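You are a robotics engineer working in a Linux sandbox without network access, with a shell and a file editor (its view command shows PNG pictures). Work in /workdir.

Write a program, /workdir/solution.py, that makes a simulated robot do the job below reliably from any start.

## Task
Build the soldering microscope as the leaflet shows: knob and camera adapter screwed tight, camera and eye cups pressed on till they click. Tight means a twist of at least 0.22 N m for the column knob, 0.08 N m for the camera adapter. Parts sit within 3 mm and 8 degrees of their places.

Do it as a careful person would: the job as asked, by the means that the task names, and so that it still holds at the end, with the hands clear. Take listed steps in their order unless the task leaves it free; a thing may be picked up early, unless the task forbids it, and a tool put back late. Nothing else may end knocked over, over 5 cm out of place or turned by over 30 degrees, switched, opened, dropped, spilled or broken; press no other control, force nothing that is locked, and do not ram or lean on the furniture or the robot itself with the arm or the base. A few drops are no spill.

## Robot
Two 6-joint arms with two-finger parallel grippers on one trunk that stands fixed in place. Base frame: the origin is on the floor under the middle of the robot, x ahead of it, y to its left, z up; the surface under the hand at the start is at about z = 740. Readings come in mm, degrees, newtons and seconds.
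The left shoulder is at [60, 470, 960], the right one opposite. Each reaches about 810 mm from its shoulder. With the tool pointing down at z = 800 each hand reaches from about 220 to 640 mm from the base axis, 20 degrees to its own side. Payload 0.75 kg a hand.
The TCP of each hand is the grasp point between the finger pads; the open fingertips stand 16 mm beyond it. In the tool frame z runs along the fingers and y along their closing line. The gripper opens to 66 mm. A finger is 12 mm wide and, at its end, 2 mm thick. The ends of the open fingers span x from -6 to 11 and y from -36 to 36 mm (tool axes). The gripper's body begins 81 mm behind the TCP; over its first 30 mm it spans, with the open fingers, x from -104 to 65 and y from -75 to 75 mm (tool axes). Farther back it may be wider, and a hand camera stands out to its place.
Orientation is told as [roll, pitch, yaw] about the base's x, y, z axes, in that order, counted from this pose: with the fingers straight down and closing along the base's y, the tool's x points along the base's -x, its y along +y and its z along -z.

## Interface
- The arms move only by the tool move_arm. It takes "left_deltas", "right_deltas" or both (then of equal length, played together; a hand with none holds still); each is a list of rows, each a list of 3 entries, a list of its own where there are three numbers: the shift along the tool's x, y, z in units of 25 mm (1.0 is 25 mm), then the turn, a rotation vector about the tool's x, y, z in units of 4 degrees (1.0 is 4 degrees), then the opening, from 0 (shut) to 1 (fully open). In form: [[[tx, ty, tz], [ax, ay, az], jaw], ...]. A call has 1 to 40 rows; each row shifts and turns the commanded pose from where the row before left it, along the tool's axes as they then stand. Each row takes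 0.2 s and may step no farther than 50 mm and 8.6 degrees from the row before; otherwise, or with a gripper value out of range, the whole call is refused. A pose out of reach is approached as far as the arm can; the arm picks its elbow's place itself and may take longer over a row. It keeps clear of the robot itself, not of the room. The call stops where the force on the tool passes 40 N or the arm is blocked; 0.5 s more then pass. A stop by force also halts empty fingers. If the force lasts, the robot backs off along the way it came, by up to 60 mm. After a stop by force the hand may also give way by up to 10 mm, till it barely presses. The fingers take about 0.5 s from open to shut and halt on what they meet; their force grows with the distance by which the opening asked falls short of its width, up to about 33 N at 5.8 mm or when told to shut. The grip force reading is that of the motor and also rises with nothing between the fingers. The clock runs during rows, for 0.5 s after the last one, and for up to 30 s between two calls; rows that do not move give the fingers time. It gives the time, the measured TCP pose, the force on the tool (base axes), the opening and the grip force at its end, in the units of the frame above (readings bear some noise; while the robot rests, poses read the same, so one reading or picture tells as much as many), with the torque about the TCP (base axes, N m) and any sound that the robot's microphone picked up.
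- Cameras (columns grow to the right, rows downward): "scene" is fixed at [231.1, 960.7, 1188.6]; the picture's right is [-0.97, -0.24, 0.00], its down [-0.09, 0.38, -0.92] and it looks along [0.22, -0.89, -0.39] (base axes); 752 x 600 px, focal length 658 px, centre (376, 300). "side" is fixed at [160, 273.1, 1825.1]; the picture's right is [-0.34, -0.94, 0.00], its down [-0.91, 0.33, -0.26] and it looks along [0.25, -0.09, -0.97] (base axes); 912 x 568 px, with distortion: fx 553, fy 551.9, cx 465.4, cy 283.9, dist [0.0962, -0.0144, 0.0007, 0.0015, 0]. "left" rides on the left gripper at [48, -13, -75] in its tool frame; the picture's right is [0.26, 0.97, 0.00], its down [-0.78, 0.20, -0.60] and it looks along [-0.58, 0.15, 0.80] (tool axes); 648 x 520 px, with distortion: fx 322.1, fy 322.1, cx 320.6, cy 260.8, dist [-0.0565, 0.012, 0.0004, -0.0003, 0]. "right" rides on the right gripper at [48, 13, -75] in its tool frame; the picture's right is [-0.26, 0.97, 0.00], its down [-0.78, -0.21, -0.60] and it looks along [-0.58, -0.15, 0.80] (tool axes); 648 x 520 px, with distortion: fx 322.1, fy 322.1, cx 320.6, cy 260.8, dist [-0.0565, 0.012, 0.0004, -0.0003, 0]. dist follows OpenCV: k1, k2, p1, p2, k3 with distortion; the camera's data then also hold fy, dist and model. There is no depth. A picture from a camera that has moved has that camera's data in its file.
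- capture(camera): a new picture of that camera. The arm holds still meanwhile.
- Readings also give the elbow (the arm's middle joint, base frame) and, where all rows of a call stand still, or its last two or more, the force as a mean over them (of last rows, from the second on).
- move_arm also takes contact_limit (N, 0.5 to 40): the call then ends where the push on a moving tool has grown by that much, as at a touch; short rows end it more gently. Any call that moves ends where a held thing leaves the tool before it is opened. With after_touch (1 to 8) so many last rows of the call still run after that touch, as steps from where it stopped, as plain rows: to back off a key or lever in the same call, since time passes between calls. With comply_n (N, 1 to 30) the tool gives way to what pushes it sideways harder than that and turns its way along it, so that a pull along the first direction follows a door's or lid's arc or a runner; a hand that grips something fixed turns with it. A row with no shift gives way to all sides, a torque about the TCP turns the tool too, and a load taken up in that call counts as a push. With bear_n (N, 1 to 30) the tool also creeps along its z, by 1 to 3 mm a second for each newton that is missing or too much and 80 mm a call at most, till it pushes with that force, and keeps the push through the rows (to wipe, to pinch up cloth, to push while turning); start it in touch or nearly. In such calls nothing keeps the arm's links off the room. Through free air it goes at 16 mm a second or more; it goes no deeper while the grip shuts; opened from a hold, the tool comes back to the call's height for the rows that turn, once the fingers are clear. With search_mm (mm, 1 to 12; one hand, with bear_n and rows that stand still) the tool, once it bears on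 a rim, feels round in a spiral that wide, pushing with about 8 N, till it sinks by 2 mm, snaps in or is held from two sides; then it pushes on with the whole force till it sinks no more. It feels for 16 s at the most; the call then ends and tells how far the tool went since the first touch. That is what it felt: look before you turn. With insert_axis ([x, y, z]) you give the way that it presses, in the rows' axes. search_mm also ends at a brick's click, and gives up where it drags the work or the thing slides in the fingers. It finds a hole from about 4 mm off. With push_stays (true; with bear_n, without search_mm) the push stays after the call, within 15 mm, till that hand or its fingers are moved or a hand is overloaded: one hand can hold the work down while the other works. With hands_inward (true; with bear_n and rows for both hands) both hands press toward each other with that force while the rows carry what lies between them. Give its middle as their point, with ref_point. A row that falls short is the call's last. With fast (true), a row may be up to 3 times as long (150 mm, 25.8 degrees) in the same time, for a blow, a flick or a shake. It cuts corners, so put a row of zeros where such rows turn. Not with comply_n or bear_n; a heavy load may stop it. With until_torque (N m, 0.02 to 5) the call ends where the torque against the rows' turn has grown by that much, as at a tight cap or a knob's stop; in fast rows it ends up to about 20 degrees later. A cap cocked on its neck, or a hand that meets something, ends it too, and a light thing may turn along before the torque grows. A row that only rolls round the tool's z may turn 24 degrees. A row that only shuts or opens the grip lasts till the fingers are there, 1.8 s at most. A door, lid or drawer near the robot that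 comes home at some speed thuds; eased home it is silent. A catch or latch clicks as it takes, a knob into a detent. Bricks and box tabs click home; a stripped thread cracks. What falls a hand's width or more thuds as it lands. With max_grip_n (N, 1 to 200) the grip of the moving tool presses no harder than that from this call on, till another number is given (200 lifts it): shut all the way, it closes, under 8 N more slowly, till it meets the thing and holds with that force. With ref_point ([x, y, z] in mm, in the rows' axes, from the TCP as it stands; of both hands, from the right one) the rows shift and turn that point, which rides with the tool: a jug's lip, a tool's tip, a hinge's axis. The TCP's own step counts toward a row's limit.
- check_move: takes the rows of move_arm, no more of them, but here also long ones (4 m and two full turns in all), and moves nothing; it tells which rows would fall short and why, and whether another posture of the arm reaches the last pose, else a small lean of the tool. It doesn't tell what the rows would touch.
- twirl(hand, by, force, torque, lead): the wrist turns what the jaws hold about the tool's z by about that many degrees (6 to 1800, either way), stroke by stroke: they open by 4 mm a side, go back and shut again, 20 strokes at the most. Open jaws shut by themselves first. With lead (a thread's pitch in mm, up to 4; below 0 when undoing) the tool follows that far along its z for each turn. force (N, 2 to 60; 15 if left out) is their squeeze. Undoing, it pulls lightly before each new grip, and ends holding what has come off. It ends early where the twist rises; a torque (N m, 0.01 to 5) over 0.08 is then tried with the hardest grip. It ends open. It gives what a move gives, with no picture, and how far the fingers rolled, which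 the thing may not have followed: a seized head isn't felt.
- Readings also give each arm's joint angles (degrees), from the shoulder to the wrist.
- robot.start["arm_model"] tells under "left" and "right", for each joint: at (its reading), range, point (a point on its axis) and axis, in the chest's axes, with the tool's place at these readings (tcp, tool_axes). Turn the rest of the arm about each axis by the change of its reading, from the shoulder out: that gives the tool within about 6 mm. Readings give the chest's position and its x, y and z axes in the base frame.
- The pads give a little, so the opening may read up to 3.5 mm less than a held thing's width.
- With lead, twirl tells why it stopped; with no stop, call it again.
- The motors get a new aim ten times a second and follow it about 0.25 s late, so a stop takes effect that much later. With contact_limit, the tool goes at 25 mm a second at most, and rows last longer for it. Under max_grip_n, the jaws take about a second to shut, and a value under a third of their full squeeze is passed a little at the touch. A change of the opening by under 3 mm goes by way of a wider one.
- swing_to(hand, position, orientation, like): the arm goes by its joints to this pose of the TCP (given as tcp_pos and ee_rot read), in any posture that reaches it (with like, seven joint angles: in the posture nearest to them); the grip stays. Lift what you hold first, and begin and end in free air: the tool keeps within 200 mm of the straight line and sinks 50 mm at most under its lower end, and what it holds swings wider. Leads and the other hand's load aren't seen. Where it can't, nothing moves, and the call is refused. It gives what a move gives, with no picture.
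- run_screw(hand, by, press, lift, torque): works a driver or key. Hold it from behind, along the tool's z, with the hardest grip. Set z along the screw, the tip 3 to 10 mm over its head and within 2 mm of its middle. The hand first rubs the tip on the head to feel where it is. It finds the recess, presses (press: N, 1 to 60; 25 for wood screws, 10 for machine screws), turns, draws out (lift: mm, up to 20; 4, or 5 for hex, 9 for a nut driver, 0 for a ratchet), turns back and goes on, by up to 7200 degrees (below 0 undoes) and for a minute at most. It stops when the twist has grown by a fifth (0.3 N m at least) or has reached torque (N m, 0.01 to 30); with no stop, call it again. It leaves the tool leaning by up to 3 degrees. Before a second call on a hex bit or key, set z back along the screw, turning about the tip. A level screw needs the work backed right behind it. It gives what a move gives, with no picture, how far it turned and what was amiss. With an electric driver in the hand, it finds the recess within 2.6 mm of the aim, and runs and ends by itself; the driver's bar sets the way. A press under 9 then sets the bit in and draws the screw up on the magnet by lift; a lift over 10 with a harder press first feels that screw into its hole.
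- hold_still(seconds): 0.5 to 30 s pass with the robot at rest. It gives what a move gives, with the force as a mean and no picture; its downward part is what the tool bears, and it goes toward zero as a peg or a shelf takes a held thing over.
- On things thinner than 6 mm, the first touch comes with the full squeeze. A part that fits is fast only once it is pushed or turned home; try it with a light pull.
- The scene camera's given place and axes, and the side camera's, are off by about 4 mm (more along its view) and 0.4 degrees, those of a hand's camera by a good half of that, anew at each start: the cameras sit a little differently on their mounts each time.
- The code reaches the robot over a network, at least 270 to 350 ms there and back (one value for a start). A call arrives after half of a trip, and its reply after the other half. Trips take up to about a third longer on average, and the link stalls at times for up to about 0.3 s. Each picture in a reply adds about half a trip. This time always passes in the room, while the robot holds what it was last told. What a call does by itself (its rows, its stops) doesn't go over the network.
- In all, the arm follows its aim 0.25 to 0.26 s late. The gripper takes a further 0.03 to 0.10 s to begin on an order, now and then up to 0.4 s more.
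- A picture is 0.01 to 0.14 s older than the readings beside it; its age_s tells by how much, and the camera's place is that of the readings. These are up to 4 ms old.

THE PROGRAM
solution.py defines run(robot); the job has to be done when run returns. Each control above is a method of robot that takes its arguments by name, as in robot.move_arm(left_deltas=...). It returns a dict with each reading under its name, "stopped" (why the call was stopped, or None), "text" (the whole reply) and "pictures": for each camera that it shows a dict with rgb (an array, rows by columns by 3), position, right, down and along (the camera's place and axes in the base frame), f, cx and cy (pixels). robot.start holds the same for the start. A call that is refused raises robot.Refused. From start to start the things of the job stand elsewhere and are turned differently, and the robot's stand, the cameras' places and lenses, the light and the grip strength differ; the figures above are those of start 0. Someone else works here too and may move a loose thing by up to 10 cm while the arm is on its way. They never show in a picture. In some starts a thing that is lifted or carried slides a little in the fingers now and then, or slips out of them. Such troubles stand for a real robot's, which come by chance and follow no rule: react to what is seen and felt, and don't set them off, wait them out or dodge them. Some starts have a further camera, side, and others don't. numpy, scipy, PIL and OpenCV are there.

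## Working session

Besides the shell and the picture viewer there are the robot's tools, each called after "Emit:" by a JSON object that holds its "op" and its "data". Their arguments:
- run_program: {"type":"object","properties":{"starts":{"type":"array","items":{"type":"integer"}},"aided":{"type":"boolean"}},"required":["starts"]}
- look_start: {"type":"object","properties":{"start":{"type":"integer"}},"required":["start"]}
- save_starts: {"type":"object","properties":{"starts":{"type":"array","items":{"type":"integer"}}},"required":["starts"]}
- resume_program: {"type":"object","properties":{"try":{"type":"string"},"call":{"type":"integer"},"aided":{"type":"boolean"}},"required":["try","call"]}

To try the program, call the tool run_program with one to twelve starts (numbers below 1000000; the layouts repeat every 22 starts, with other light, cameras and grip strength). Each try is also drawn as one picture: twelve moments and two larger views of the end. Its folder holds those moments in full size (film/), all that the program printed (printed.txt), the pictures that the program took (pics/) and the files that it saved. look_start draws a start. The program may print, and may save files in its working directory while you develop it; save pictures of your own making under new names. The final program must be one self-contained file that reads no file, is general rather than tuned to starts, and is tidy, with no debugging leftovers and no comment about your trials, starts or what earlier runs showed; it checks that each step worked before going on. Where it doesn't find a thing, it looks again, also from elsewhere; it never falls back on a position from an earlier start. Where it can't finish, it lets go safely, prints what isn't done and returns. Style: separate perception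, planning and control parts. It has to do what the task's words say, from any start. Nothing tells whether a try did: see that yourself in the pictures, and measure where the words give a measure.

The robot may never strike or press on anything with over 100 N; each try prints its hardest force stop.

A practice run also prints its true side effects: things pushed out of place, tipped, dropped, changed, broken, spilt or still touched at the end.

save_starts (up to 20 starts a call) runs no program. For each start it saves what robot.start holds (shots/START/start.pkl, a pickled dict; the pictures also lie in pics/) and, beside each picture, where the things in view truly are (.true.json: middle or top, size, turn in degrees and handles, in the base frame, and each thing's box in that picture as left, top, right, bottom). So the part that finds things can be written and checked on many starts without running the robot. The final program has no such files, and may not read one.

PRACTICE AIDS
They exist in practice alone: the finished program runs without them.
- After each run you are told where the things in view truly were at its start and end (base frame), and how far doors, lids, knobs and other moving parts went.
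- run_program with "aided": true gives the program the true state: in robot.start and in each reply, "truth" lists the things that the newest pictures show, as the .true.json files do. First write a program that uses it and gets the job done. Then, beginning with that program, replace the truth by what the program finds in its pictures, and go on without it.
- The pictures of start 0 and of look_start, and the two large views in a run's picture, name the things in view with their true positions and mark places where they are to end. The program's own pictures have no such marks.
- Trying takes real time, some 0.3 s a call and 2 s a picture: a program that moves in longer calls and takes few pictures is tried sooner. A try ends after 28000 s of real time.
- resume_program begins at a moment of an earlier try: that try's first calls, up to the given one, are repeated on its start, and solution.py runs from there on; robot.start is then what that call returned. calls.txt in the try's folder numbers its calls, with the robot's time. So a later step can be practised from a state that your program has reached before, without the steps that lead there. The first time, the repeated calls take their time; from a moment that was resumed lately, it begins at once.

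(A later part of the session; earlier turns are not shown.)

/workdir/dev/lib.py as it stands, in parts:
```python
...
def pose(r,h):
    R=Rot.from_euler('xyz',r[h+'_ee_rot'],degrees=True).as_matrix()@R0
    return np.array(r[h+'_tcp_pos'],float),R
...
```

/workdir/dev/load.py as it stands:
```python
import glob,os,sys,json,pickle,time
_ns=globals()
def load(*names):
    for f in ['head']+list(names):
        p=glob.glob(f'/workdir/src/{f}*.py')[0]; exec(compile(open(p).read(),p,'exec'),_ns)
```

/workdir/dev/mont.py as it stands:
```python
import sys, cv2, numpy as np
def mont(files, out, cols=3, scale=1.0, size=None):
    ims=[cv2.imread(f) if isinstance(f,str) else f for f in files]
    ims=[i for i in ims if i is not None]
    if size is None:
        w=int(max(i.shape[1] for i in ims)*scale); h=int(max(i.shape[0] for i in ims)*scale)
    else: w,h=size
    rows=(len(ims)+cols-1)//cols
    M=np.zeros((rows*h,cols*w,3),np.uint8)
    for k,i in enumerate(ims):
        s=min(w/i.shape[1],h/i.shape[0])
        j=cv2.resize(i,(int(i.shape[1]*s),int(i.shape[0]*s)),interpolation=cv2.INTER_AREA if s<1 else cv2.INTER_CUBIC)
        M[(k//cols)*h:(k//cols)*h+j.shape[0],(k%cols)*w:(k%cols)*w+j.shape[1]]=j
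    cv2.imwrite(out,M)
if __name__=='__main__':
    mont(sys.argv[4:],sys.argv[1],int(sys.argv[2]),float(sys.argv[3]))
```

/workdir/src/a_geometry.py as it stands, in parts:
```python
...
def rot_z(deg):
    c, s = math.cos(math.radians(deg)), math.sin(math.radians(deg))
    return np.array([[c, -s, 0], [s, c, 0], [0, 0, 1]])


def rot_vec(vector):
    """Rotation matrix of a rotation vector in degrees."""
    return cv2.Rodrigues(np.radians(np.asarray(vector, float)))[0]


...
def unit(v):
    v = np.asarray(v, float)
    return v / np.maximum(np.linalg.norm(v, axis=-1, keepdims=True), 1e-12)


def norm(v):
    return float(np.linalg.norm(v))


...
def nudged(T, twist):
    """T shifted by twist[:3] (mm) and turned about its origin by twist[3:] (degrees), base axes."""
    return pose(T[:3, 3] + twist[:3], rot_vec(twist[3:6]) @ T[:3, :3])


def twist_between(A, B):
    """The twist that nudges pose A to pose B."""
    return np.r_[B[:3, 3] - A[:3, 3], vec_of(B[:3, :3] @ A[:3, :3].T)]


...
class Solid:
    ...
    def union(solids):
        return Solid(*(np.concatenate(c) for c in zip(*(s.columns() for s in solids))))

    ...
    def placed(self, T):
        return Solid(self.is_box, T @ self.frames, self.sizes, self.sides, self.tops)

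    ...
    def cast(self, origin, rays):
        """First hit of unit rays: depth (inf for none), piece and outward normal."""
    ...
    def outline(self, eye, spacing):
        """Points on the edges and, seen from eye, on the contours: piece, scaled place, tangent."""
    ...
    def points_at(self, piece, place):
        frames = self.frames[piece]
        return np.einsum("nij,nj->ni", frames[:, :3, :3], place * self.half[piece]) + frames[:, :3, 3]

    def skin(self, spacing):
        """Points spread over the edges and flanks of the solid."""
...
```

View /workdir/view/a.png

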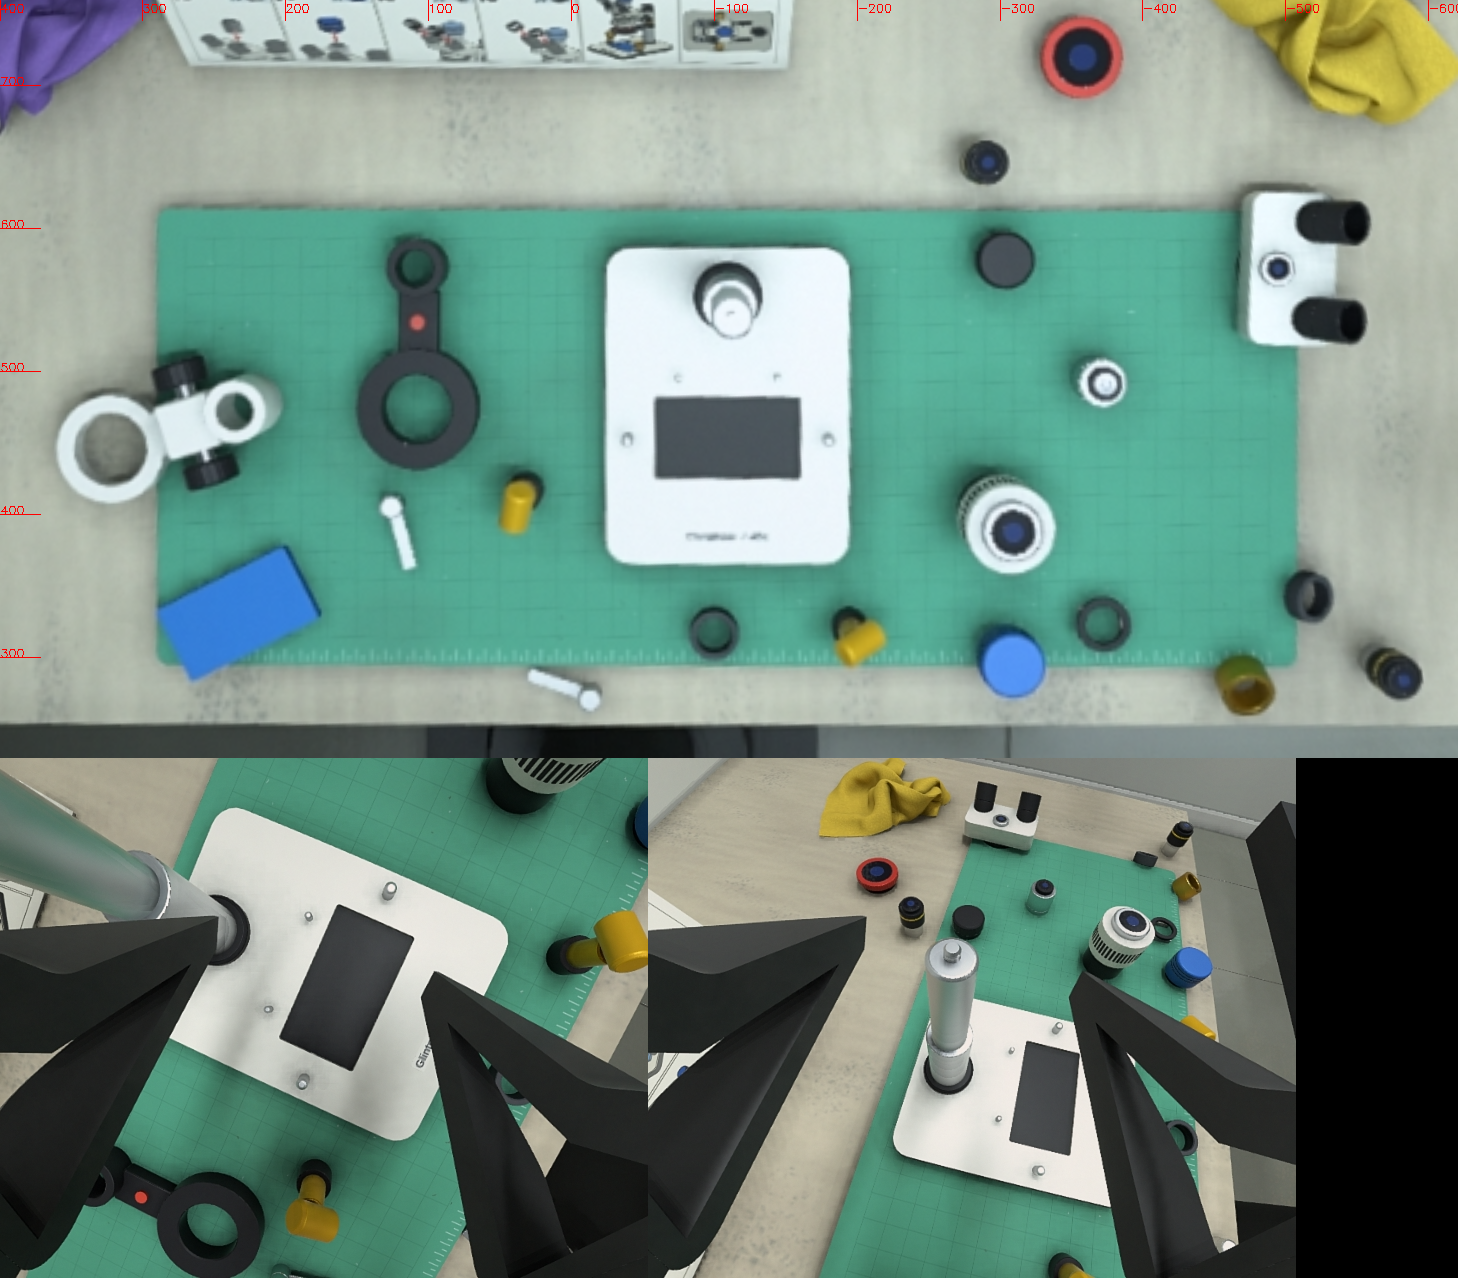

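```bash
cd /workdir; cat > src/c_vision.py <<'E'
# ======================================================================================
# Perception: pictures, edges and pose fitting
# ======================================================================================


def sample(image, uv):
    """Bilinear values of an image at pixel places of any shape."""
    flat = np.asarray(uv, np.float32).reshape(-1, 2)
    padded = np.concatenate([flat, np.zeros((-len(flat) % 256, 2), np.float32)]).reshape(-1, 256, 2)
    values = cv2.remap(image, padded, None, cv2.INTER_LINEAR, borderMode=cv2.BORDER_REPLICATE)
    return values.reshape(-1, *image.shape[2:])[:len(flat)].reshape(uv.shape[:-1] + image.shape[2:])


class View:
    """A picture with its lens, its camera's pose and the convex bodies that block its sight."""

    def __init__(self, picture):
        self.image = np.asarray(picture["rgb"], np.float32)
        self.focal = np.array([picture["f"], picture.get("fy") or picture["f"]], float)
        self.centre = np.array([picture["cx"], picture["cy"]], float)
        self.dist = np.array(picture["dist"] if picture.get("dist") is not None else np.zeros(5), float)
        u, _, vt = np.linalg.svd(np.array([picture["right"], picture["down"], picture["along"]], float).T)
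        self.pose = pose(picture["position"], u @ vt)
        self.size = np.array(self.image.shape[1::-1])
        self.blockers = []
        self.gain = np.ones(3)

    @property
    def eye(self):
        return self.pose[:3, 3]

    def project(self, points):
        p = (np.asarray(points, float) - self.eye) @ self.pose[:3, :3]
        flat = np.clip(p[..., :2] / np.maximum(p[..., 2:], 1.0), -2, 2)
        x, y = flat[..., 0], flat[..., 1]
        k1, k2, p1, p2 = self.dist[:4]
        r2 = x * x + y * y
        grow = 1 + k1 * np.minimum(r2, 2.5) + k2 * np.minimum(r2, 2.5) ** 2
        uv = np.stack([x * grow + 2 * p1 * x * y + p2 * (r2 + 2 * x * x),
                       y * grow + p1 * (r2 + 2 * y * y) + 2 * p2 * x * y], -1) * self.focal + self.centre
        return np.where(p[..., 2:] > 10, uv, -1e4)

    def rays(self, uv):
        lens = np.array([[self.focal[0], 0, self.centre[0]], [0, self.focal[1], self.centre[1]], [0, 0, 1]])
        flat = cv2.undistortPoints(np.asarray(uv, float).reshape(-1, 1, 2), lens, self.dist).reshape(-1, 2)
        return unit(np.c_[flat, np.ones(len(flat))]) @ self.pose[:3, :3].T

    def on_level(self, uv, z):
        rays = self.rays(uv)
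        return self.eye + rays * ((z - self.eye[2]) / np.minimum(rays[:, 2:], -1e-3))

    def inside(self, uv, margin=4):
        return ((uv > margin) & (uv < self.size - 1 - margin)).all(-1)

    def pixel_size(self, point):
        """Millimetres that a pixel spans at a point."""
        return max(float((point - self.eye) @ self.pose[:3, 2]), 20.0) / self.focal[0]

    def blocked_depth(self, rays):
        """Depth at which each ray enters one of the blocking bodies."""
        depth = np.full(len(rays), np.inf)
        for planes in self.blockers:
            height = planes[:, :3] @ self.eye + planes[:, 3]
            slope = rays @ planes[:, :3].T
            t = -height / np.where(np.abs(slope) < 1e-9, 1e-9, slope)
            enter = np.where(slope < 0, t, -np.inf).max(1)
            leave = np.where(slope >= 0, t, np.inf).min(1)
            depth = np.where((enter < leave) & (enter > 0), np.minimum(depth, enter), depth)
        return depth

    def shade(self, scene, rays):
        """Expected depth, piece, normal and colour along rays; mirrors and the unknown are NaN."""
        depth, piece, normal = scene.cast(self.eye, rays)
        on_top = np.einsum("ni,ni->n", normal, scene.frames[piece, :3, 2]) > 0.9
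        colour = np.where(on_top[:, None], scene.tops[piece], scene.sides[piece])
        colour = colour * (0.64 + 0.36 * np.clip(normal[:, 2:], -0.5, 1)) * self.gain
        colour[piece < 0] = np.nan
        return depth, piece, normal, colour


class Edges:
    """Points on the visible edges of a solid in a view, with the contrast expected across them."""

    def __init__(self, view, solid, others, step=4.0, limit=260):
        size = view.pixel_size(solid.frames[:, :3, 3].mean(0))
        piece, place, tangent = solid.outline(view.eye, max(step * size, 1.0))
        points = solid.points_at(piece, place)
        uv = view.project(points)
        self.total = 0
        keep = np.nonzero(view.inside(uv))[0]
        piece, place, points, uv = piece[keep], place[keep], points[keep], uv[keep]
        tangent = np.einsum("nij,nj->ni", solid.frames[piece, :3, :3], tangent[keep])
        sight = points - view.eye
        depth = np.linalg.norm(sight, axis=1)
        across = np.cross(unit(sight), tangent)
        clear = np.linalg.norm(across, axis=1) > 0.2
        across = unit(across)
        pixel = (depth / view.focal[0])[:, None]
        scene = Solid.union([solid] + list(others))
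        rays = unit(np.concatenate([sight + across * pixel * k for k in (-0.1, 0.1, -1.6, 1.6)]))
        hit, which, normal, colour = (a.reshape(4, len(points), *a.shape[1:]) for a in view.shade(scene, rays))
        own = (which[:2] >= 0) & (which[:2] < len(solid)) & (hit[:2] < depth + 4 * np.sqrt(pixel[:, 0]))
        jump = np.abs(np.minimum(hit[0], 1e5) - np.minimum(hit[1], 1e5)) > 1.5
        crease = np.einsum("ni,ni->n", normal[0], normal[1]) < 0.8
        painted = np.nan_to_num(np.abs(colour[0] - colour[1]).sum(1)) > 30
        painted |= np.isnan(colour[0, :, 0]) != np.isnan(colour[1, :, 0])
        clear &= own.any(0) & (hit[:2].min(0) > depth - 1.2) & (jump | crease | painted)
        clear &= hit[2:].min(0) > depth - 25
        for k in (-3.0, 3.0):
            clear &= view.blocked_depth(unit(sight + across * pixel * k)) > depth + 1.0
        contrast = colour[3] - colour[2]
        clear &= ~(np.linalg.norm(contrast, axis=1) < 7)
        keep = np.nonzero(clear)[0]
        keep = keep[np.unique(np.round(uv[keep] / 1.5), axis=0, return_index=True)[1]]
        self.total = len(keep)
        keep = np.sort(keep)[np.linspace(0, len(keep) - 1, min(limit, len(keep))).astype(int)]
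        self.piece, self.place, self.points, self.uv = piece[keep], place[keep], points[keep], uv[keep]
        run = unit(view.project(self.points + 0.2 * tangent[keep]) - self.uv)
        side = view.project(self.points + 0.2 * across[keep]) - self.uv
        self.normal = run[:, ::-1] * [1, -1]
        self.normal *= np.sign((self.normal * side).sum(1))[:, None]
        self.contrast = np.nan_to_num(contrast[keep])
        self.sure = np.linalg.norm(self.contrast, axis=1) > 55
        self.outward = np.where(jump[keep], np.where(hit[1, keep] > hit[0, keep], 1.0, -1.0), 0.0)

    def __len__(self):
        return len(self.points)

    def response(self, gradient):
        """How well gradients (points, places, colour) answer to the expected contrast."""
        length = np.linalg.norm(gradient, axis=2)
        along = np.einsum("npc,nc->np", gradient, unit(self.contrast))
        return np.where(self.sure[:, None], np.maximum(1.5 * along - 0.5 * length, 0), 0.8 * length)

    def match(self, view, reach):
        """Offset (pixels) along each normal of the best edge in reach, its weight, and its brighter side."""
        steps = np.arange(-math.ceil(reach) - 2, math.ceil(reach) + 2.1, 0.5)
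        line = self.uv[:, None] + self.normal[:, None] * steps[:, None]
        run = (self.normal[:, ::-1] * [1, -1])[:, None]
        profile = sum(sample(view.image, line + k * run) for k in (-1, 0, 1)) / 3
        gradient = profile[:, 3:] - profile[:, :-3]
        steps = (steps[3:] + steps[:-3]) / 2
        response = self.response(gradient)
        middle = response[:, 1:-1]
        peak = (middle >= response[:, :-2]) & (middle > response[:, 2:])
        strength = middle / (middle + 14.0)
        score = peak * strength ** 2 * np.exp(-0.5 * (steps[1:-1] / reach) ** 2)
        rows, best = np.arange(len(self)), score.argmax(1)
        before, top, after = (response[rows, best + k] for k in range(3))
        offset = steps[best + 1] + 0.25 * (before - after) / np.minimum(before - 2 * top + after, -1e-6)
        weight = np.where((score[rows, best] > 0) & (top > 5), strength[rows, best], 0.0)
        return offset, weight, np.sign(gradient[rows, best + 1].sum(1))

    def best_shift(self, view, reach, rolls=(0.0,)):
        """Shift of the picture (pixels) and roll about the edges' middle that match best."""
        step = max(1.0, reach / 14)
        image = cv2.GaussianBlur(view.image, (0, 0), 0.6 * step)
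        axis = np.arange(-reach, reach + 0.1, step)
        shifts = np.stack(np.meshgrid(axis, axis), -1).reshape(-1, 2)
        middle, best = self.uv.mean(0), (-1.0, shifts[0], 0.0)
        for roll in rolls:
            turn = rot_z(roll)[:2, :2]
            places = ((self.uv - middle) @ turn.T + middle)[:, None] + shifts
            across = (self.normal @ turn.T * step)[:, None]
            response = self.response(sample(image, places + across) - sample(image, places - across))
            score = (response / (response + 35.0) * view.inside(places, 1)).mean(0)
            score *= 1 - 0.12 * (shifts ** 2).sum(1) / reach ** 2
            best = max(best, (score.max(), shifts[score.argmax()], roll), key=lambda entry: entry[0])
        return best[1], best[2]

    def gradient(self, view):
        """Change of each point's place across its edge (pixels) with its place in space."""
        moved = view.project(self.points[:, None] + 0.05 * np.eye(3))
        return np.einsum("nkc,nc->nk", moved - self.uv[:, None], self.normal) / 0.05


def twist_rows(gradient, points, origin):
    """Change of the edges' places with a twist about origin."""
    return np.c_[gradient, np.radians(np.cross(points - origin, gradient))]
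E
cat > dev/pm.py <<'E'
# parametric dev models
import numpy as np
NAN=(np.nan,)*3
BLACK=(62,62,68);WHITE=(225,225,222);GREEN=(75,150,120);WOOD=(175,168,152);BLUE=(50,125,215);YEL=(205,160,40);RED=(200,75,65);BROWN=(100,75,50);LENS=(45,47,55);NAVY=(55,70,130);BRASS=(170,140,50);STEEL=(200,200,205)
P=dict(matx=160,maty=400,matr=10,bx0=-88,bx1=132,by=85,br=15,bz1=20,bz2=25,rx=28.7,ry=50.7,lpy=70,lpx=0,lpr=4,lph=14,cpx=42,cpy=34,cpr=2.5,cph=9,colx=100,cr0=23,cz0=33,cr1=15,cz1=125,cr2=12,cz2=202,cr3=4,cz3=210,
 pl_x=28,pl_y=50,pl_z=9,
 cl_r=8,cl_h=17,cl_w=4.5,cl_l=46,cl_z0=3,cl_z1=5,
 la_r0=12,la_z0=14,la_r1=8,la_z1=45,la_hx=7,la_hz=52,la_hr=11,la_hl=15,la_a=25,
 rl_r=42,rl_b=23,rl_z0=0,rl_z1=16,rl_x=95,rl_hr=21,rl_hb=13,rl_h=24,rl_w=14,rl_bz0=2,rl_bz1=14,rl_dx=60,
 le_r0=22,le_z0=9,le_r=28,le_h=19,le_r1=21,le_r2=9,
 sl_r=17,sl_b=13,sl_h=22,
 fa_r=35,fa_b=24,fa_z0=0,fa_z1=16,fa_x=98,fa_hr=21,fa_hb=13,fa_h=44,fa_x0=45,fa_x1=80,fa_w=18,fa_bz0=2,fa_bz1=40,fa_kx=62,fa_kz=22,fa_kr=17,fa_k0=28,fa_k1=44,fa_nw=13,fa_nz=14,
 wa_r=18,wa_b=13,wa_h=4,
 kn_r=20,kn_h=24,kn_r0=19,kn_z0=10,
 zo_r0=22,zo_z0=28,zo_r=29,zo_z1=68,zo_r2=19,zo_h=78,zo_r3=15,
 he_x0=-36,he_x1=28,he_y=52,he_r=10,he_z0=8,he_z1=32,he_px=8,he_pr=11,he_pz=38,he_tx=-18,he_ty=32,he_ta=30,he_tr=14.5,he_tb=12,he_tl=30,he_fr=24,
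 ep_r0=11,ep_z0=18,ep_r=15,ep_z1=43,ep_r2=12,ep_h=49,ep_g=28,
 ad_r=16,ad_z=29,ad_r1=11.5,ad_h=38,
 ca_r=22,ca_h=34,ca_r0=15,ca_z0=6,
 cu_r=17,cu_b=12.5,cu_h=14)
def models(P,ns):
    tube,box,slab,Solid,rot_x,rot_y=[ns[k] for k in 'tube box slab Solid rot_x rot_y'.split()]
    class p: pass
    p.__dict__; p=type('p',(),P)
    M={}
    M['mat']=slab((-p.matx,p.matx),(-p.maty,p.maty),(0,9),p.matr,BROWN,GREEN)
    b=slab((p.bx0,p.bx1),(-p.by,p.by),(9,p.bz1),p.br,BLACK)+slab((p.bx0,p.bx1),(-p.by,p.by),(p.bz1,p.bz2),p.br,WHITE)+box((-p.rx,p.rx),(-p.ry,p.ry),(p.bz2-.1,p.bz2+.02),BLACK)
    for s in(1,-1): b+=tube(p.lpr,p.bz2,p.bz2+p.lph,NAN,at=(p.lpx,s*p.lpy,0))+tube(p.cpr,p.bz2,p.bz2+p.cph,NAN,at=(p.cpx,s*p.cpy,0))
    a=(p.colx,0,0)
    M['base']=b+tube(p.cr0,p.bz2,p.cz0,BLACK,at=a)+tube(p.cr1,p.cz0,p.cz1,NAN,at=a)+tube(p.cr2,p.cz1,p.cz2,NAN,at=a)+tube(p.cr3,p.cz2,p.cz3,NAN,at=a)
    M['plate']=box((-p.pl_x,p.pl_x),(-p.pl_y,p.pl_y),(0,p.pl_z),BLUE)
    M['clip']=tube(p.cl_r,0,p.cl_h,NAN)+box((-p.cl_l,-4),(-p.cl_w,p.cl_w),(p.cl_z0,p.cl_z1),NAN)
    M['lamp']=tube(p.la_r0,0,p.la_z0,BLACK)+tube(p.la_r1,p.la_z0,p.la_z1,YEL)+tube(p.la_hr,-p.la_hl,p.la_hl,YEL,at=(p.la_hx,0,p.la_hz),turn=rot_y(90+p.la_a))
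    M['light']=tube(p.rl_r,p.rl_z0,p.rl_z1,BLACK,p.rl_b)+tube(p.rl_hr,0,p.rl_h,BLACK,p.rl_hb,at=(p.rl_x,0,0))+box((36,p.rl_x-15),(-p.rl_w,p.rl_w),(p.rl_bz0,p.rl_bz1),BLACK)+tube(4.5,p.rl_bz1,p.rl_bz1+.5,RED,at=(p.rl_dx,0,0))
    M['lens']=tube(p.le_r0,0,p.le_z0,BLACK)+tube(p.le_r,p.le_z0,p.le_h,RED)+tube(p.le_r1,p.le_h,p.le_h+.05,LENS)+tube(p.le_r2,p.le_h,p.le_h+.1,NAVY)
    M['sleeve']=tube(p.sl_r,0,p.sl_h,BRASS,p.sl_b)
    f=tube(p.fa_r,p.fa_z0,p.fa_z1,WHITE,p.fa_b)+tube(p.fa_hr,0,p.fa_h,WHITE,p.fa_hb,at=(p.fa_x,0,0))+box((p.fa_x0,p.fa_x1),(-p.fa_w,p.fa_w),(p.fa_bz0,p.fa_bz1),WHITE)+box((28,50),(-p.fa_nw,p.fa_nw),(2,p.fa_nz),WHITE)
    for s in(90,-90): f+=tube(p.fa_kr,p.fa_k0,p.fa_k1,BLACK,at=(p.fa_kx,0,p.fa_kz),turn=rot_x(s))
    M['arm']=f
    M['washer']=tube(p.wa_r,0,p.wa_h,BLACK,p.wa_b)
    M['knob']=tube(p.kn_r0,0,p.kn_z0,BLACK)+tube(p.kn_r,p.kn_z0,p.kn_h,BLACK)
    M['zoom']=tube(p.zo_r0,0,p.zo_z0,BLACK)+tube(p.zo_r,p.zo_z0,p.zo_z1,WHITE)+tube(p.zo_r2,p.zo_z1,p.zo_h,NAN)+tube(p.zo_r3,p.zo_h,p.zo_h+.05,LENS)
    h=slab((p.he_x0,p.he_x1),(-p.he_y,p.he_y),(p.he_z0,p.he_z1),p.he_r,WHITE)+tube(p.he_pr,p.he_z1,p.he_pz,NAN,at=(p.he_px,0,0))+tube(p.he_fr,0,p.he_z0,BLACK,at=(p.he_px,0,0))
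    for s in(1,-1): h+=tube(p.he_tr,-8,p.he_tl,BLACK,p.he_tb,at=(p.he_tx,s*p.he_ty,p.he_z1),turn=rot_y(-p.he_ta))
    M['head']=h
    M['eyepiece']=tube(p.ep_r0,0,p.ep_z0,NAN)+tube(p.ep_r,p.ep_z0,p.ep_z1,BLACK)+tube(p.ep_r2,p.ep_z1,p.ep_h,BLACK)+tube(p.ep_r+.05,p.ep_g-1,p.ep_g+1,YEL)+tube(4.4,p.ep_h,p.ep_h+.05,NAVY)
    M['adapter']=tube(p.ad_r,0,p.ad_z,NAN)+tube(p.ad_r1,p.ad_z,p.ad_h,BLACK)+tube(3.5,p.ad_h,p.ad_h+.05,NAVY)
    M['camera']=tube(p.ca_r0,0,p.ca_z0,BLACK)+tube(p.ca_r,p.ca_z0,p.ca_h,BLUE)
    M['cup']=tube(p.cu_r,0,p.cu_h,BLACK,p.cu_b)
    return {k:Solid.of(v) for k,v in M.items()}
E
cat > dev/ba.py <<'E'
import sys; sys.path.insert(0,'/workdir/dev')
import load as L; L.load('a_','c_'); globals().update({k:v for k,v in L._ns.items() if not k.startswith('_')})
import pm, copy
from scipy.spatial import ConvexHull
from mont import mont
import lib
NS=L._ns
def ldview(f):
    c=json.load(open(f[:-4]+'.json')); c['rgb']=cv2.imread(f)[...,::-1]
    v=View(c); v.name=f; v.read=v.pose.copy(); v.hand=f.split('_')[-1][:-4]
    if v.hand in HANDS:
        # crude finger blockers as cones from picture polygons
        polys=[[(0,165),(222,155),(220,190),(55,520),(0,520)],[(436,208),(418,238),(485,520),(648,520),(648,345)],[(595,80),(630,40),(648,40),(648,150),(625,150)]]
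        v.polys=[np.array(p,float) if v.hand=='left' else np.array(p,float)*[-1,1]+[645,0] for p in polys]
    else: v.polys=[]
    return v
def setblock(v):
    v.blockers=[]
    for p in v.polys:
        c=p.mean(0); r=v.rays(c+(p-c)*1.08); pts=np.r_[v.eye+r*20,v.eye+r*30]; v.blockers.append(ConvexHull(pts).equations)
def table(T): return Solid.of(box((-200,500),(-640,600),(-20,0),pm.WOOD)).placed(T)
class Scene:
    def __init__(s,P,bodies): s.P=dict(P); s.B=bodies; s.up()
    def up(s): s.M=pm.models(s.P,NS)
    def T(s,n): return s.B['mat' if n=='base' else n][1]
    def solid(s,n): return s.M[s.B[n][0]].placed(s.T(n))
    def edges(s,v,names,step=4):
        setblock(v); S={n:s.solid(n) for n in s.B}; S['table']=table(s.B['mat'][1]); out={}
        for n in names:
            c=S[n].frames[:,:3,3]
            if n not in('mat','base') and not v.inside(v.project(c),-40).any(): continue
            try: e=Edges(v,S[n],[S[k] for k in S if k!=n],step)
            except Exception as x: continue
            if len(e)>8: out[n]=e
        return out
def draw(v,E,crop=None,z=1,g=0.75,m=False):
    im=(255*(v.image[...,::-1]/255)**g).astype('uint8')
    x0,y0,x1,y1=crop if crop is not None else (0,0,*v.size)
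    im=cv2.warpAffine(im,np.array([[z,0,-x0*z],[0,z,-y0*z]],float),(int((x1-x0)*z),int((y1-y0)*z)),flags=cv2.INTER_CUBIC)
    for n,e in E.items():
        for uv in e.uv: cv2.circle(im,tuple(((uv-[x0,y0])*z*8).astype(int).tolist()),7,(255,0,255),-1,cv2.LINE_AA,3)
    cv2.putText(im,v.name.split('/')[-1][:5],(3,13),0,0.45,(0,0,255))
    return im
class Cat(Edges):
    def __init__(s,es):
        for k in('uv','normal','contrast','sure','points'): setattr(s,k,np.concatenate([getattr(e,k) for e in es]))
        idx=np.linspace(0,len(s.uv)-1,min(250,len(s.uv))).astype(int)
        for k in('uv','normal','contrast','sure','points'): setattr(s,k,getattr(s,k)[idx])
def coarse(sc,v,names,reach=36,rolls=(-6,-4,-2,0,2,4,6)):
    E=sc.edges(v,names)
    if not E: return
    c=Cat(list(E.values())); sh,roll=c.best_shift(v,reach,rolls); mid=c.uv.mean(0)
    a=v.rays((c.uv-mid)@rot_z(roll)[:2,:2].T+mid+sh); b=unit(c.points-v.eye)
    U,_,Vt=np.linalg.svd(b.T@a); R=U@np.diag([1,1,np.linalg.det(U@Vt)])@Vt
    v.pose=pose(v.eye,R@v.pose[:3,:3])
def adjust(sc,views,names,free={},params=(),reach=3,iters=2,camsig=(15,4),quiet=False,psig=5):
    # free: name -> sigma(6)
    for it in range(iters):
        iv={id(v):7*i for i,v in enumerate(views)}; n=7*len(views); ib={}
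        for b in free: ib[b]=n; n+=6
        ip={k:n+i for i,k in enumerate(params)}; n+=len(params)
        Mp={k:pm.models({**sc.P,k:sc.P[k]+0.05},NS) for k in params}
        blocks=[]
        for v in views:
            v.stat={}
            for b,e in sc.edges(v,names).items():
                off,w,br=e.match(v,reach); g=e.gradient(v); cols=list(range(iv[id(v)],iv[id(v)]+7)); J=[-twist_rows(g,e.points,v.eye),-br[:,None]]
                bb='mat' if b=='base' else b
                if bb in ib: cols+=list(range(ib[bb],ib[bb]+6)); J.append(twist_rows(g,e.points,sc.T(b)[:3,3]))
                for k in params:
                    d=Mp[k][sc.B[b][0]].placed(sc.T(b)).points_at(e.piece,e.place)-e.points
                    if np.abs(d).max()>1e-6: cols.append(ip[k]); J.append(((d*g).sum(1)/0.05)[:,None])
                blocks.append((v,b,np.array(cols),np.concatenate(J,1),off,w))
        H0=np.zeros(n); g0=np.zeros(n)
        for v in views:
            i=iv[id(v)]; s=np.r_[[camsig[0]]*3,[camsig[1]]*3,0.2]; H0[i:i+7]=1/s**2; g0[i:i+6]=twist_between(v.pose,v.read)/s[:6]**2
        for b,s in free.items():
            s=np.array(s,float); H0[ib[b]:ib[b]+6]=1/s**2; g0[ib[b]:ib[b]+6]=twist_between(sc.B[b][1],sc.B[b][2])/s**2
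        for k in params: H0[ip[k]]=1/psig**2
        x=np.zeros(n)
        for c in (reach,reach*.7,max(reach*.45,1),max(reach*.3,.8)):
            H=np.diag(H0); gg=g0.copy()
            for v,b,cols,J,off,w in blocks:
                r=off-J@x[cols]; ww=w/(1+(r/(c*.6))**2)**2; H[np.ix_(cols,cols)]+=J.T@(J*ww[:,None]); gg[cols]+=J.T@(ww*off)
                v.stat[b]=(len(r),((np.abs(r)<1)&(w>0)).mean())
            x=np.linalg.solve(H,gg)
        C=np.linalg.inv(H)
        for v in views: i=iv[id(v)]; v.pose=nudged(v.pose,x[i:i+6]); v.cov=C[i:i+6,i:i+6]; v.bias=x[i+6]
        for b in free: sc.B[b][1]=nudged(sc.B[b][1],x[ib[b]:ib[b]+6])
        for k in params: sc.P[k]+=x[ip[k]]
        sc.up()
    if params and not quiet: print(' '.join(f'{k}={sc.P[k]:.1f}'+(f'({C[ip[k],ip[k]]**.5:.1f})' if C[ip[k],ip[k]]>.04 else '') for k in params))
def score(v): 
    n=sum(a for a,b in v.stat.values()); return sum(a*b for a,b in v.stat.values())/max(n,1)
def save(sc,views,f='/workdir/dev/ba.pkl'): pickle.dump((sc.P,sc.B,{v.name:(v.pose,getattr(v,'cov',None),getattr(v,'stat',{})) for v in views}),open(f,'wb'))
def restore(f='/workdir/dev/ba.pkl'):
    P,B,V=pickle.load(open(f,'rb')); views=[]
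    for n,(T,c,st) in V.items(): v=ldview(n); v.pose,v.cov,v.stat=T,c,st; views.append(v)
    return Scene({**pm.P,**P},B),views
def closeups(sc,views,n,k=4,px=330,rad=None):
    S=sc.solid(n); pts=S.skin(6); c=(pts.min(0)+pts.max(0))/2; rad=rad or np.linalg.norm(pts-c,axis=1).max()*1.1
    cand=[]
    for v in views:
        if v.inside(v.project(c),30) and n in v.stat: cand.append((v.pixel_size(c)/(0.3+min(1,v.stat[n][0]/60))*(1.4-0.9*np.hypot(*unit(c-v.eye)[:2])),id(v),v))
    out=[]
    for _,_,v in sorted(cand)[:k]:
        u=v.project(c); r=rad/v.pixel_size(c); out.append(draw(v,sc.edges(v,[n],2.5),(u[0]-r,u[1]-r,u[0]+r,u[1]+r),px/2/r,0.65))
    return out+[np.zeros((px,px,3),'uint8')]*(k-len(out))
E
cat > dev/t1.py <<'E'
from ba import *
def B(k,p,yaw=0,tilt=None):
    T=pose(p,(rot_vec(tilt) if tilt is not None else np.eye(3))@rot_z(yaw)); return [k,T,T.copy()]
def off(c,yaw,d): return np.array(c)+rot_z(yaw)@[d,0,0]
bodies=dict(mat=B('mat',(454,-110,740)),base=B('base',(454,-110,740)),plate=B('plate',(328,231,749),27),clip1=B('clip',off((386,118,749),15,19),15),clip2=B('clip',off((274,4,740),251,19),251),
 lamp1=B('lamp',off((411,32,749),166,-5),166),lamp2=B('lamp',off((320,-199,749),115,-5),115),light=B('light',(473,105,749)),lens=B('lens',(717,-356,740)),sleeve=B('sleeve',(284,-471,747),0,(0,-22,0)),
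 arm=B('arm',off((457,278,749),-72,-42),-72),washer=B('washer',(322,-372,756)),zoom=B('zoom',(401,-296,749)),head=B('head',off((571,-502,749),88,8),88),ep1=B('eyepiece',(643,-285,740)),ep2=B('eyepiece',(293,-568,740)),
 knob=B('knob',(576,-301,749)),adapter=B('adapter',(493,-366,749)),camera=B('camera',(302,-304,749)),cup1=B('cup',(318,-100,749)),cup2=B('cup',(345,-510,746),0,(22,0,0)))
sc=Scene(pm.P,bodies)
fs=[f for d in('005_start13','006_start13') for f in sorted(glob.glob(f'/workdir/runs/{d}/pics/*.png')) if f.endswith(('left.png','right.png'))]
views=[ldview(f) for f in fs]
good=['mat','base','plate','light','lens','washer','knob','zoom','ep1','ep2','arm','head','cup1','camera']
t=time.time()
for v in views:
    coarse(sc,v,good)
    for r in(9,6,4): adjust(sc,[v],good,reach=r,iters=1)
    print(v.name[-13:-4],'%.2f'%score(v),twist_between(v.read,v.pose).round().astype(int).tolist(),end='; ')
print(time.time()-t)
save(sc,views)
mont([draw(v,sc.edges(v,list(bodies))) for v in [views[i] for i in(0,19,20,22,23,45)]],'/workdir/view/a.png',3)
E
cd dev; OMP_NUM_THREADS=1 python3 t1.py
```

```text
/000_left 0.71 [-5, -7, -6, 0, -3, 1]; 000_right 0.63 [1, -3, 1, -1, 0, 2]; /009_left 0.49 [-6, -6, -2, -1, -2, 0]; /012_left 0.67 [-2, -9, -2, 0, -2, 1]; /015_left 0.72 [-4, -6, 1, 1, -1, 1]; /018_left 0.54 [-9, -9, -7, 1, -4, 1]; /021_left 0.60 [-3, -10, -2, -1, -2, 1]; /024_left 0.65 [-5, -5, -5, 0, -1, 1]; /028_left 0.51 [4, -13, -2, 1, 2, 1]; /032_left 0.57 [2, -13, -12, -2, -1, 0]; /035_left 0.42 [-9, -1, 7, 0, -2, 1]; /038_left 0.62 [-5, -2, -5, 0, -2, 1]; /041_left 0.53 [-2, -8, -4, -1, -1, 0]; /044_left 0.60 [-7, -3, -3, 0, -2, 1]; /048_left 0.49 [-6, -6, 1, 0, -2, 1]; /052_left 0.37 [-1, 0, -1, 0, -2, 1]; /054_left 0.46 [0, -5, -3, 0, -2, 1]; /057_left 0.50 [-6, -2, -1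, -2, -1, 0]; /059_left 0.46 [0, -3, -5, -1, -2, 0]; /062_left 0.61 [0, 2, -1, -1, -2, 1]; /064_left 0.62 [-4, -3, 1, -1, -1, 2]; /067_left 0.49 [-4, -4, -1, -1, -1, 1]; /069_left 0.53 [-5, -4, 1, -2, -2, 0]; /073_left 0.71 [-2, -5, -4, 0, 0, 1]; /075_left 0.63 [0, -8, -1, 0, 0, 2]; /080_left 0.55 [-7, -6, 3, -2, -1, -1]; 085_right 0.49 [4, -3, 1, 0, 1, 2]; 088_right 0.52 [2, -3, 2, -1, 0, 2]; 090_right 0.54 [0, -1, 0, 0, 0, 2]; 093_right 0.68 [2, 0, 0, -1, 1, 2]; 095_right 0.72 [-1, -3, 0, -1, -1, 3]; 098_right 0.68 [-2, 0, 0, -1, 0, 2]; 102_right 0.39 [-5, 4, 0, -3, -1, 3]; /000_left 0.71 [-5, -7, -6, 0, -3, 1]; 000_right 0.63 [1, -3, 1, -1, 0, 2]; 010_right 0.75 [0, 0, 5, 0, 0, 2]; 012_right 0.63 [1, -2, 4, 0, 1, 2]; 015_right 0.54 [4, 2, 4, 0, 0, 3]; 018_right 0.55 [5, -2, 2, 0, 1, 2]; 020_right 0.55 [3, -2, 0, -1, 0, 2]; 023_right 0.58 [3, 3, -1, 0, 1, 2]; 026_right 0.52 [1, -2, 2, 0, 0, 2]; 028_right 0.48 [2, -2, 0, -2, 0, 2]; 031_right 0.49 [1, 2, 2, -1, 0, 2]; 034_right 0.57 [-1, -3, 1, 1, 0, 2]; 037_right 0.62 [2, -4, 6, 0, 2, 2]; 040_right 0.63 [0, -1, 3, -1, 2, 2]; 042_right 0.47 [-3, 3, 0, -2, 0, 2]; 046_right 0.38 [4, 0, 1, -2, 1, 2]; 049_right 0.58 [-2, -1, 1, -1, 0, 2]; 052_right 0.85 [-8, -2, 4, 1, -4, 1]; 054_right 0.55 [0, -2, 4, 0, 1, 3]; 057_right 0.46 [2, 0, 5, 0, 1, 2]; 060_right 0.52 [4, 1, 2, 0, 1, 2]; 062_right 0.35 [1, 4, 8, -3, 0, 1]; 065_right 0.55 [0, -4, 6, 0, 1, 3]; 067_right 0.60 [-3, 3, -1, -1, 0, 2]; 071_right 0.57 [3, -6, 4, 0, 1, 3]; 073_right 0.66 [-1, -1, 3, -1, 1, 2]; 076_right 0.53 [5, -1, 2, 0, 1, 2]; 078_right 0.46 [5, -2, 1, -1, 1, 3]; 080_right 0.54 [5, -2, 0, 0, 1, 3]; 083_right 0.45 [2, -5, 0, 2, 0, 2]; 085_right 0.63 [1, -1, 6, 0, 1, 2]; 088_right 0.53 [1, 2, 2, 0, 1, 2]; 090_right 0.52 [-2, 1, 0, -2, -1, 2]; 093_right 0.69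 [3, -4, -2, 0, -1, 3]; 097_right 0.63 [-1, 0, -1, -3, -1, 1]; 101_right 0.61 [-1, -2, 0, -1, -2, 2]; 103_right 0.50 [1, -3, 2, -1, -1, 2]; 107_right 0.64 [2, 0, 1, -3, 1, 1]; 73.9864444732666
```

View /workdir/view/a.png

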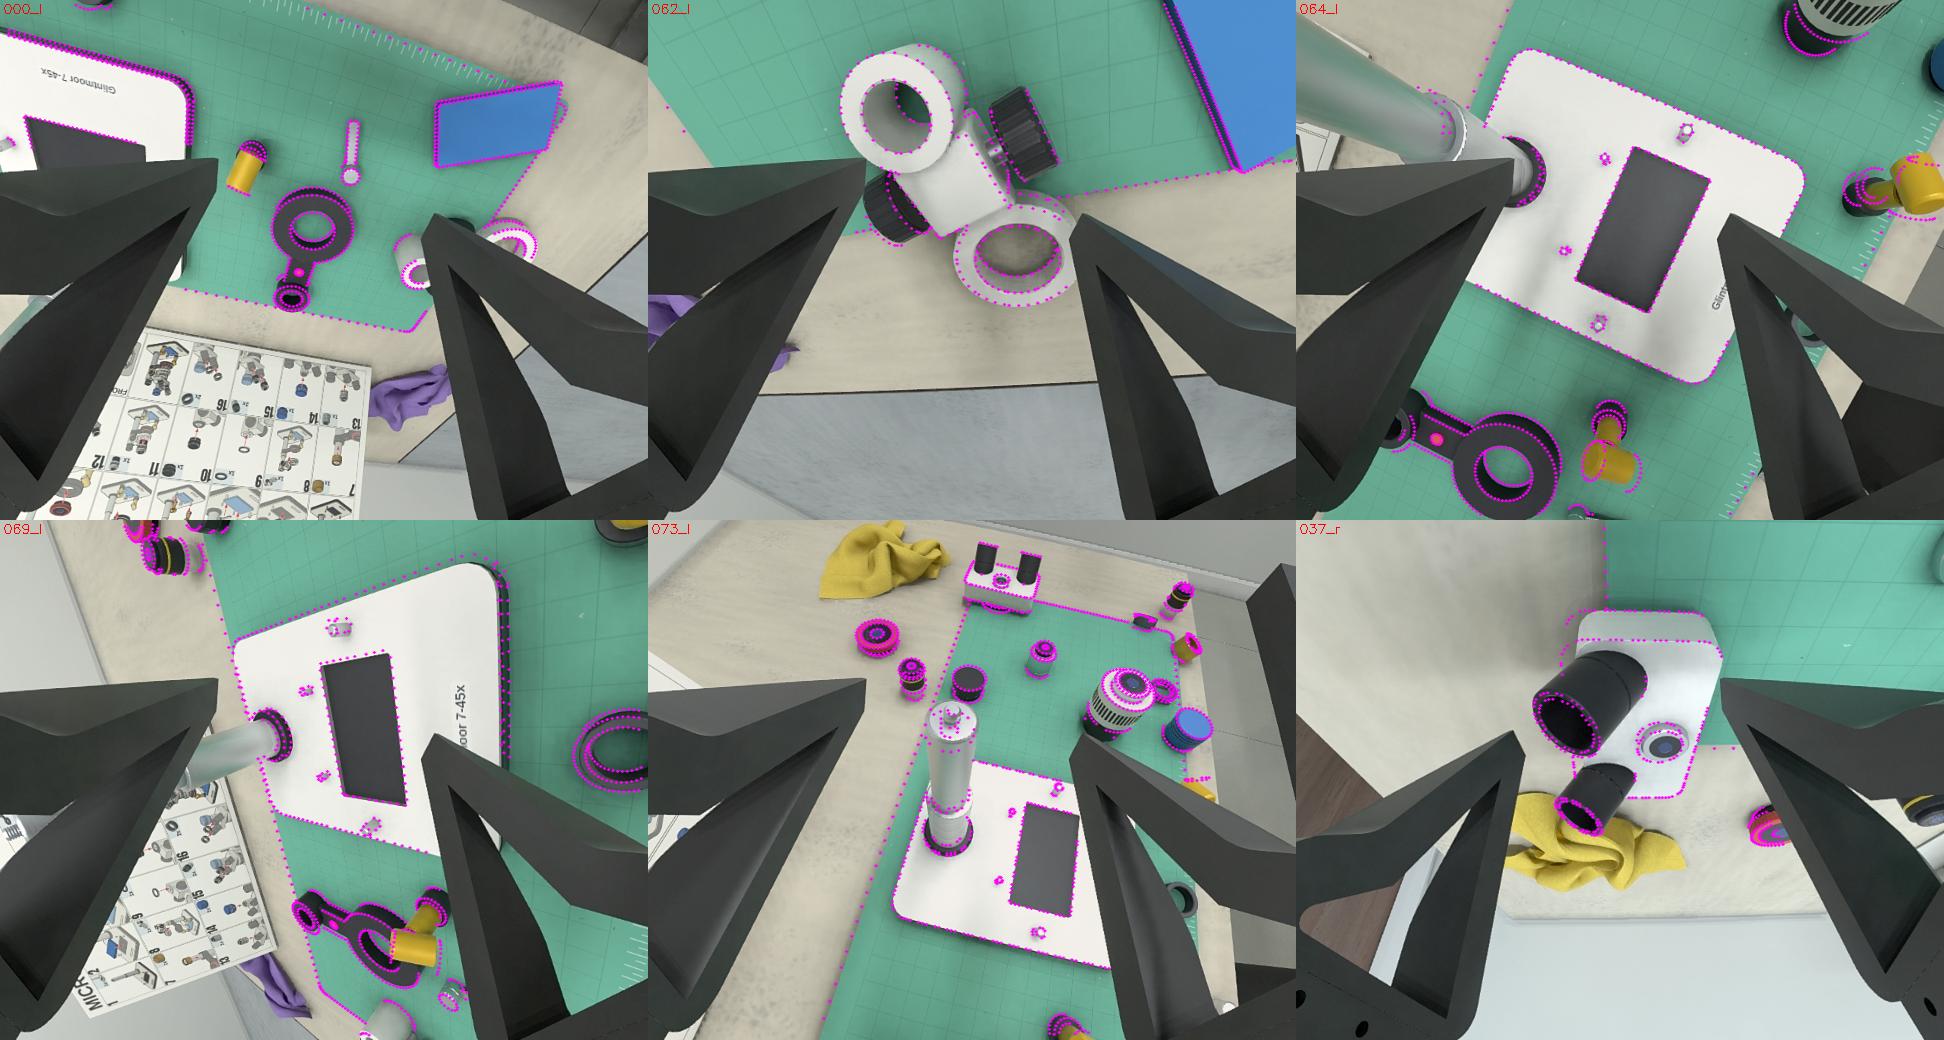

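```bash
cd /workdir; python3 - <<'E'
s=open('src/c_vision.py').read()
s=s.replace("""        tangent = np.einsum("nij,nj->ni", solid.frames[piece, :3, :3], tangent[keep])
""","""        contour = ~solid.is_box[piece] & (tangent[keep, 2] == 1)
        tangent = np.einsum("nij,nj->ni", solid.frames[piece, :3, :3], tangent[keep])
""")
s=s.replace("""        clear &= own.any(0) & (hit[:2].min(0) > depth - 1.2) & (jump | crease | painted)
""","""        in_sight = (hit[:2] > depth - 1.2) | (contour & (which[:2] == piece))
        clear &= own.any(0) & in_sight.all(0) & (jump | crease | painted)
""")
open('src/c_vision.py','w').write(s)
E
cat > dev/t2.py <<'E'
from ba import *
sc,views=restore()
views=[v for i,v in enumerate(views) if not('000_' in v.name and '006' in v.name)]
names=list(sc.B)
fx=[.4,.4,.2,.1,.1,.1]; fy=[.4,.4,.2,.1,.1,.4]; fo=[3,3,.2,.1,.1,.4]; ft=[4,4,4,10,10,.1]
free={n:fx for n in names if n!='base'}
free.update(mat=[3,3,.05,.02,.02,.3],plate=fy,clip1=fo,clip2=fo,lamp1=fo,lamp2=fo,light=fo,arm=fo,head=fo,sleeve=ft,cup1=[4,4,.2,.1,.1,.1],cup2=ft,camera=[4,4,.2,.1,.1,.1])
params=[k for k in pm.P if k not in('pl_z','sl_h','wa_h','kn_h','zo_h','ep_h','ad_h','le_h','cl_h','rl_h','fa_h','pl_x','pl_y')]
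adjust(sc,views,names,free,[],6,1)
adjust(sc,views,names,free,params,6,2,quiet=True,psig=1)
adjust(sc,views,names,free,params,4,2,quiet=True,psig=1)
adjust(sc,views,names,free,params,2.5,2,psig=1)
print([round(score(v),2) for v in views]); print(np.mean([v.bias for v in views]))
save(sc,views)
mont(sum([closeups(sc,views,n,3) for n in('clip1','lamp1','light','arm','head','zoom','ep1','camera')],[]),'/workdir/view/a.png',6)
E
cd dev; time OMP_NUM_THREADS=1 python3 t2.py
```

```text
matx=160.3 maty=400.4 matr=8.4(0.3) bx0=-84.4 bx1=134.0 by=84.2 br=17.6 bz1=23.2 bz2=27.2 rx=25.6 ry=50.4 lpy=69.1 lpx=2.9 lpr=3.9 lph=13.7 cpx=44.9 cpy=34.0 cpr=2.4 cph=8.2 colx=100.9 cr0=23.8 cz0=33.7 cr1=17.0 cz1=119.4 cr2=12.5 cz2=202.4(0.4) cr3=2.0 cz3=211.9(0.3) cl_r=7.0 cl_w=4.4 cl_l=45.9 cl_z0=6.6(0.4) cl_z1=6.8(0.7) la_r0=12.8 la_z0=15.5 la_r1=8.8 la_z1=46.1(0.3) la_hx=3.3 la_hz=50.2 la_hr=9.8 la_hl=14.0 la_a=28.0(0.3) rl_r=42.1 rl_b=23.0(1.0) rl_z0=1.3 rl_z1=15.7 rl_x=97.9 rl_hr=19.8 rl_hb=13.0(1.0) rl_w=13.7 rl_bz0=1.1 rl_bz1=11.6 rl_dx=61.0(0.2) le_r0=22.3 le_z0=10.3 le_r=27.8 le_r1=20.8 le_r2=9.4 sl_r=17.8 sl_b=13.0(1.0) fa_r=36.9 fa_b=24.0(1.0) fa_z0=0.9(0.3) fa_z1=17.9 fa_x=98.1 fa_hr=20.9 fa_hb=13.0(1.0) fa_x0=44.4 fa_x1=81.5(0.2) fa_w=18.7 fa_bz0=2.8(0.4) fa_bz1=39.0 fa_kx=63.2 fa_kz=21.5 fa_kr=16.9 fa_k0=27.1 fa_k1=43.8 fa_nw=15.9 fa_nz=17.2(0.3) wa_r=18.8 wa_b=13.0(1.0) kn_r=19.8 kn_r0=17.7(0.3) kn_z0=11.7(0.3) zo_r0=24.3 zo_z0=32.2 zo_r=28.9 zo_z1=69.6 zo_r2=19.7 zo_r3=14.9 he_x0=-32.0(0.5) he_x1=26.0(0.5) he_y=52.0 he_r=10.2(0.2) he_z0=8.9 he_z1=31.9 he_px=8.8(0.5) he_pr=11.3 he_pz=36.6(0.2) he_tx=-19.7(0.5) he_ty=33.0 he_ta=29.9(0.2) he_tr=14.8 he_tb=12.0(1.0) he_tl=29.3 he_fr=16.4(0.3) ep_r0=11.3 ep_z0=23.0(0.5) ep_r=14.9 ep_z1=43.9 ep_r2=11.7 ep_g=22.3 ad_r=15.8 ad_z=31.9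 ad_r1=11.5 ca_r=21.8 ca_h=32.8(0.2) ca_r0=16.5(0.3) ca_z0=7.7(0.3) cu_r=16.9 cu_b=12.5(1.0) cu_h=13.2
[np.float64(0.87), np.float64(0.84), np.float64(0.89), np.float64(0.9), np.float64(0.85), np.float64(0.86), np.float64(0.87), np.float64(0.76), np.float64(0.84), np.float64(0.87), np.float64(0.8), np.float64(0.81), np.float64(0.86), np.float64(0.8), np.float64(0.79), np.float64(0.8), np.float64(0.74), np.float64(0.67), np.float64(0.74), np.float64(0.82), np.float64(0.81), np.float64(0.82), np.float64(0.86), np.float64(0.88), np.float64(0.84), np.float64(0.89), np.float64(0.79), np.float64(0.84), np.float64(0.77), np.float64(0.89), np.float64(0.8), np.float64(0.86), np.float64(0.91), np.float64(0.79), np.float64(0.83), np.float64(0.83), np.float64(0.86), np.float64(0.81), np.float64(0.84), np.float64(0.88), np.float64(0.88), np.float64(0.85), np.float64(0.81), np.float64(0.86), np.float64(0.85), np.float64(0.93), np.float64(0.83), np.float64(0.85), np.float64(0.89), np.float64(0.78), np.float64(0.84), np.float64(0.83), np.float64(0.76), np.float64(0.9), np.float64(0.86), np.float64(0.85), np.float64(0.84), np.float64(0.84), np.float64(0.84), np.float64(0.82), np.float64(0.82), np.float64(0.8), np.float64(0.85), np.float64(0.82), np.float64(0.85), np.float64(0.85), np.float64(0.9), np.float64(0.84), np.float64(0.86)]
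0.003542440300012442
real	1m48.525s
user	1m43.792s
sys	0m4.696s
```

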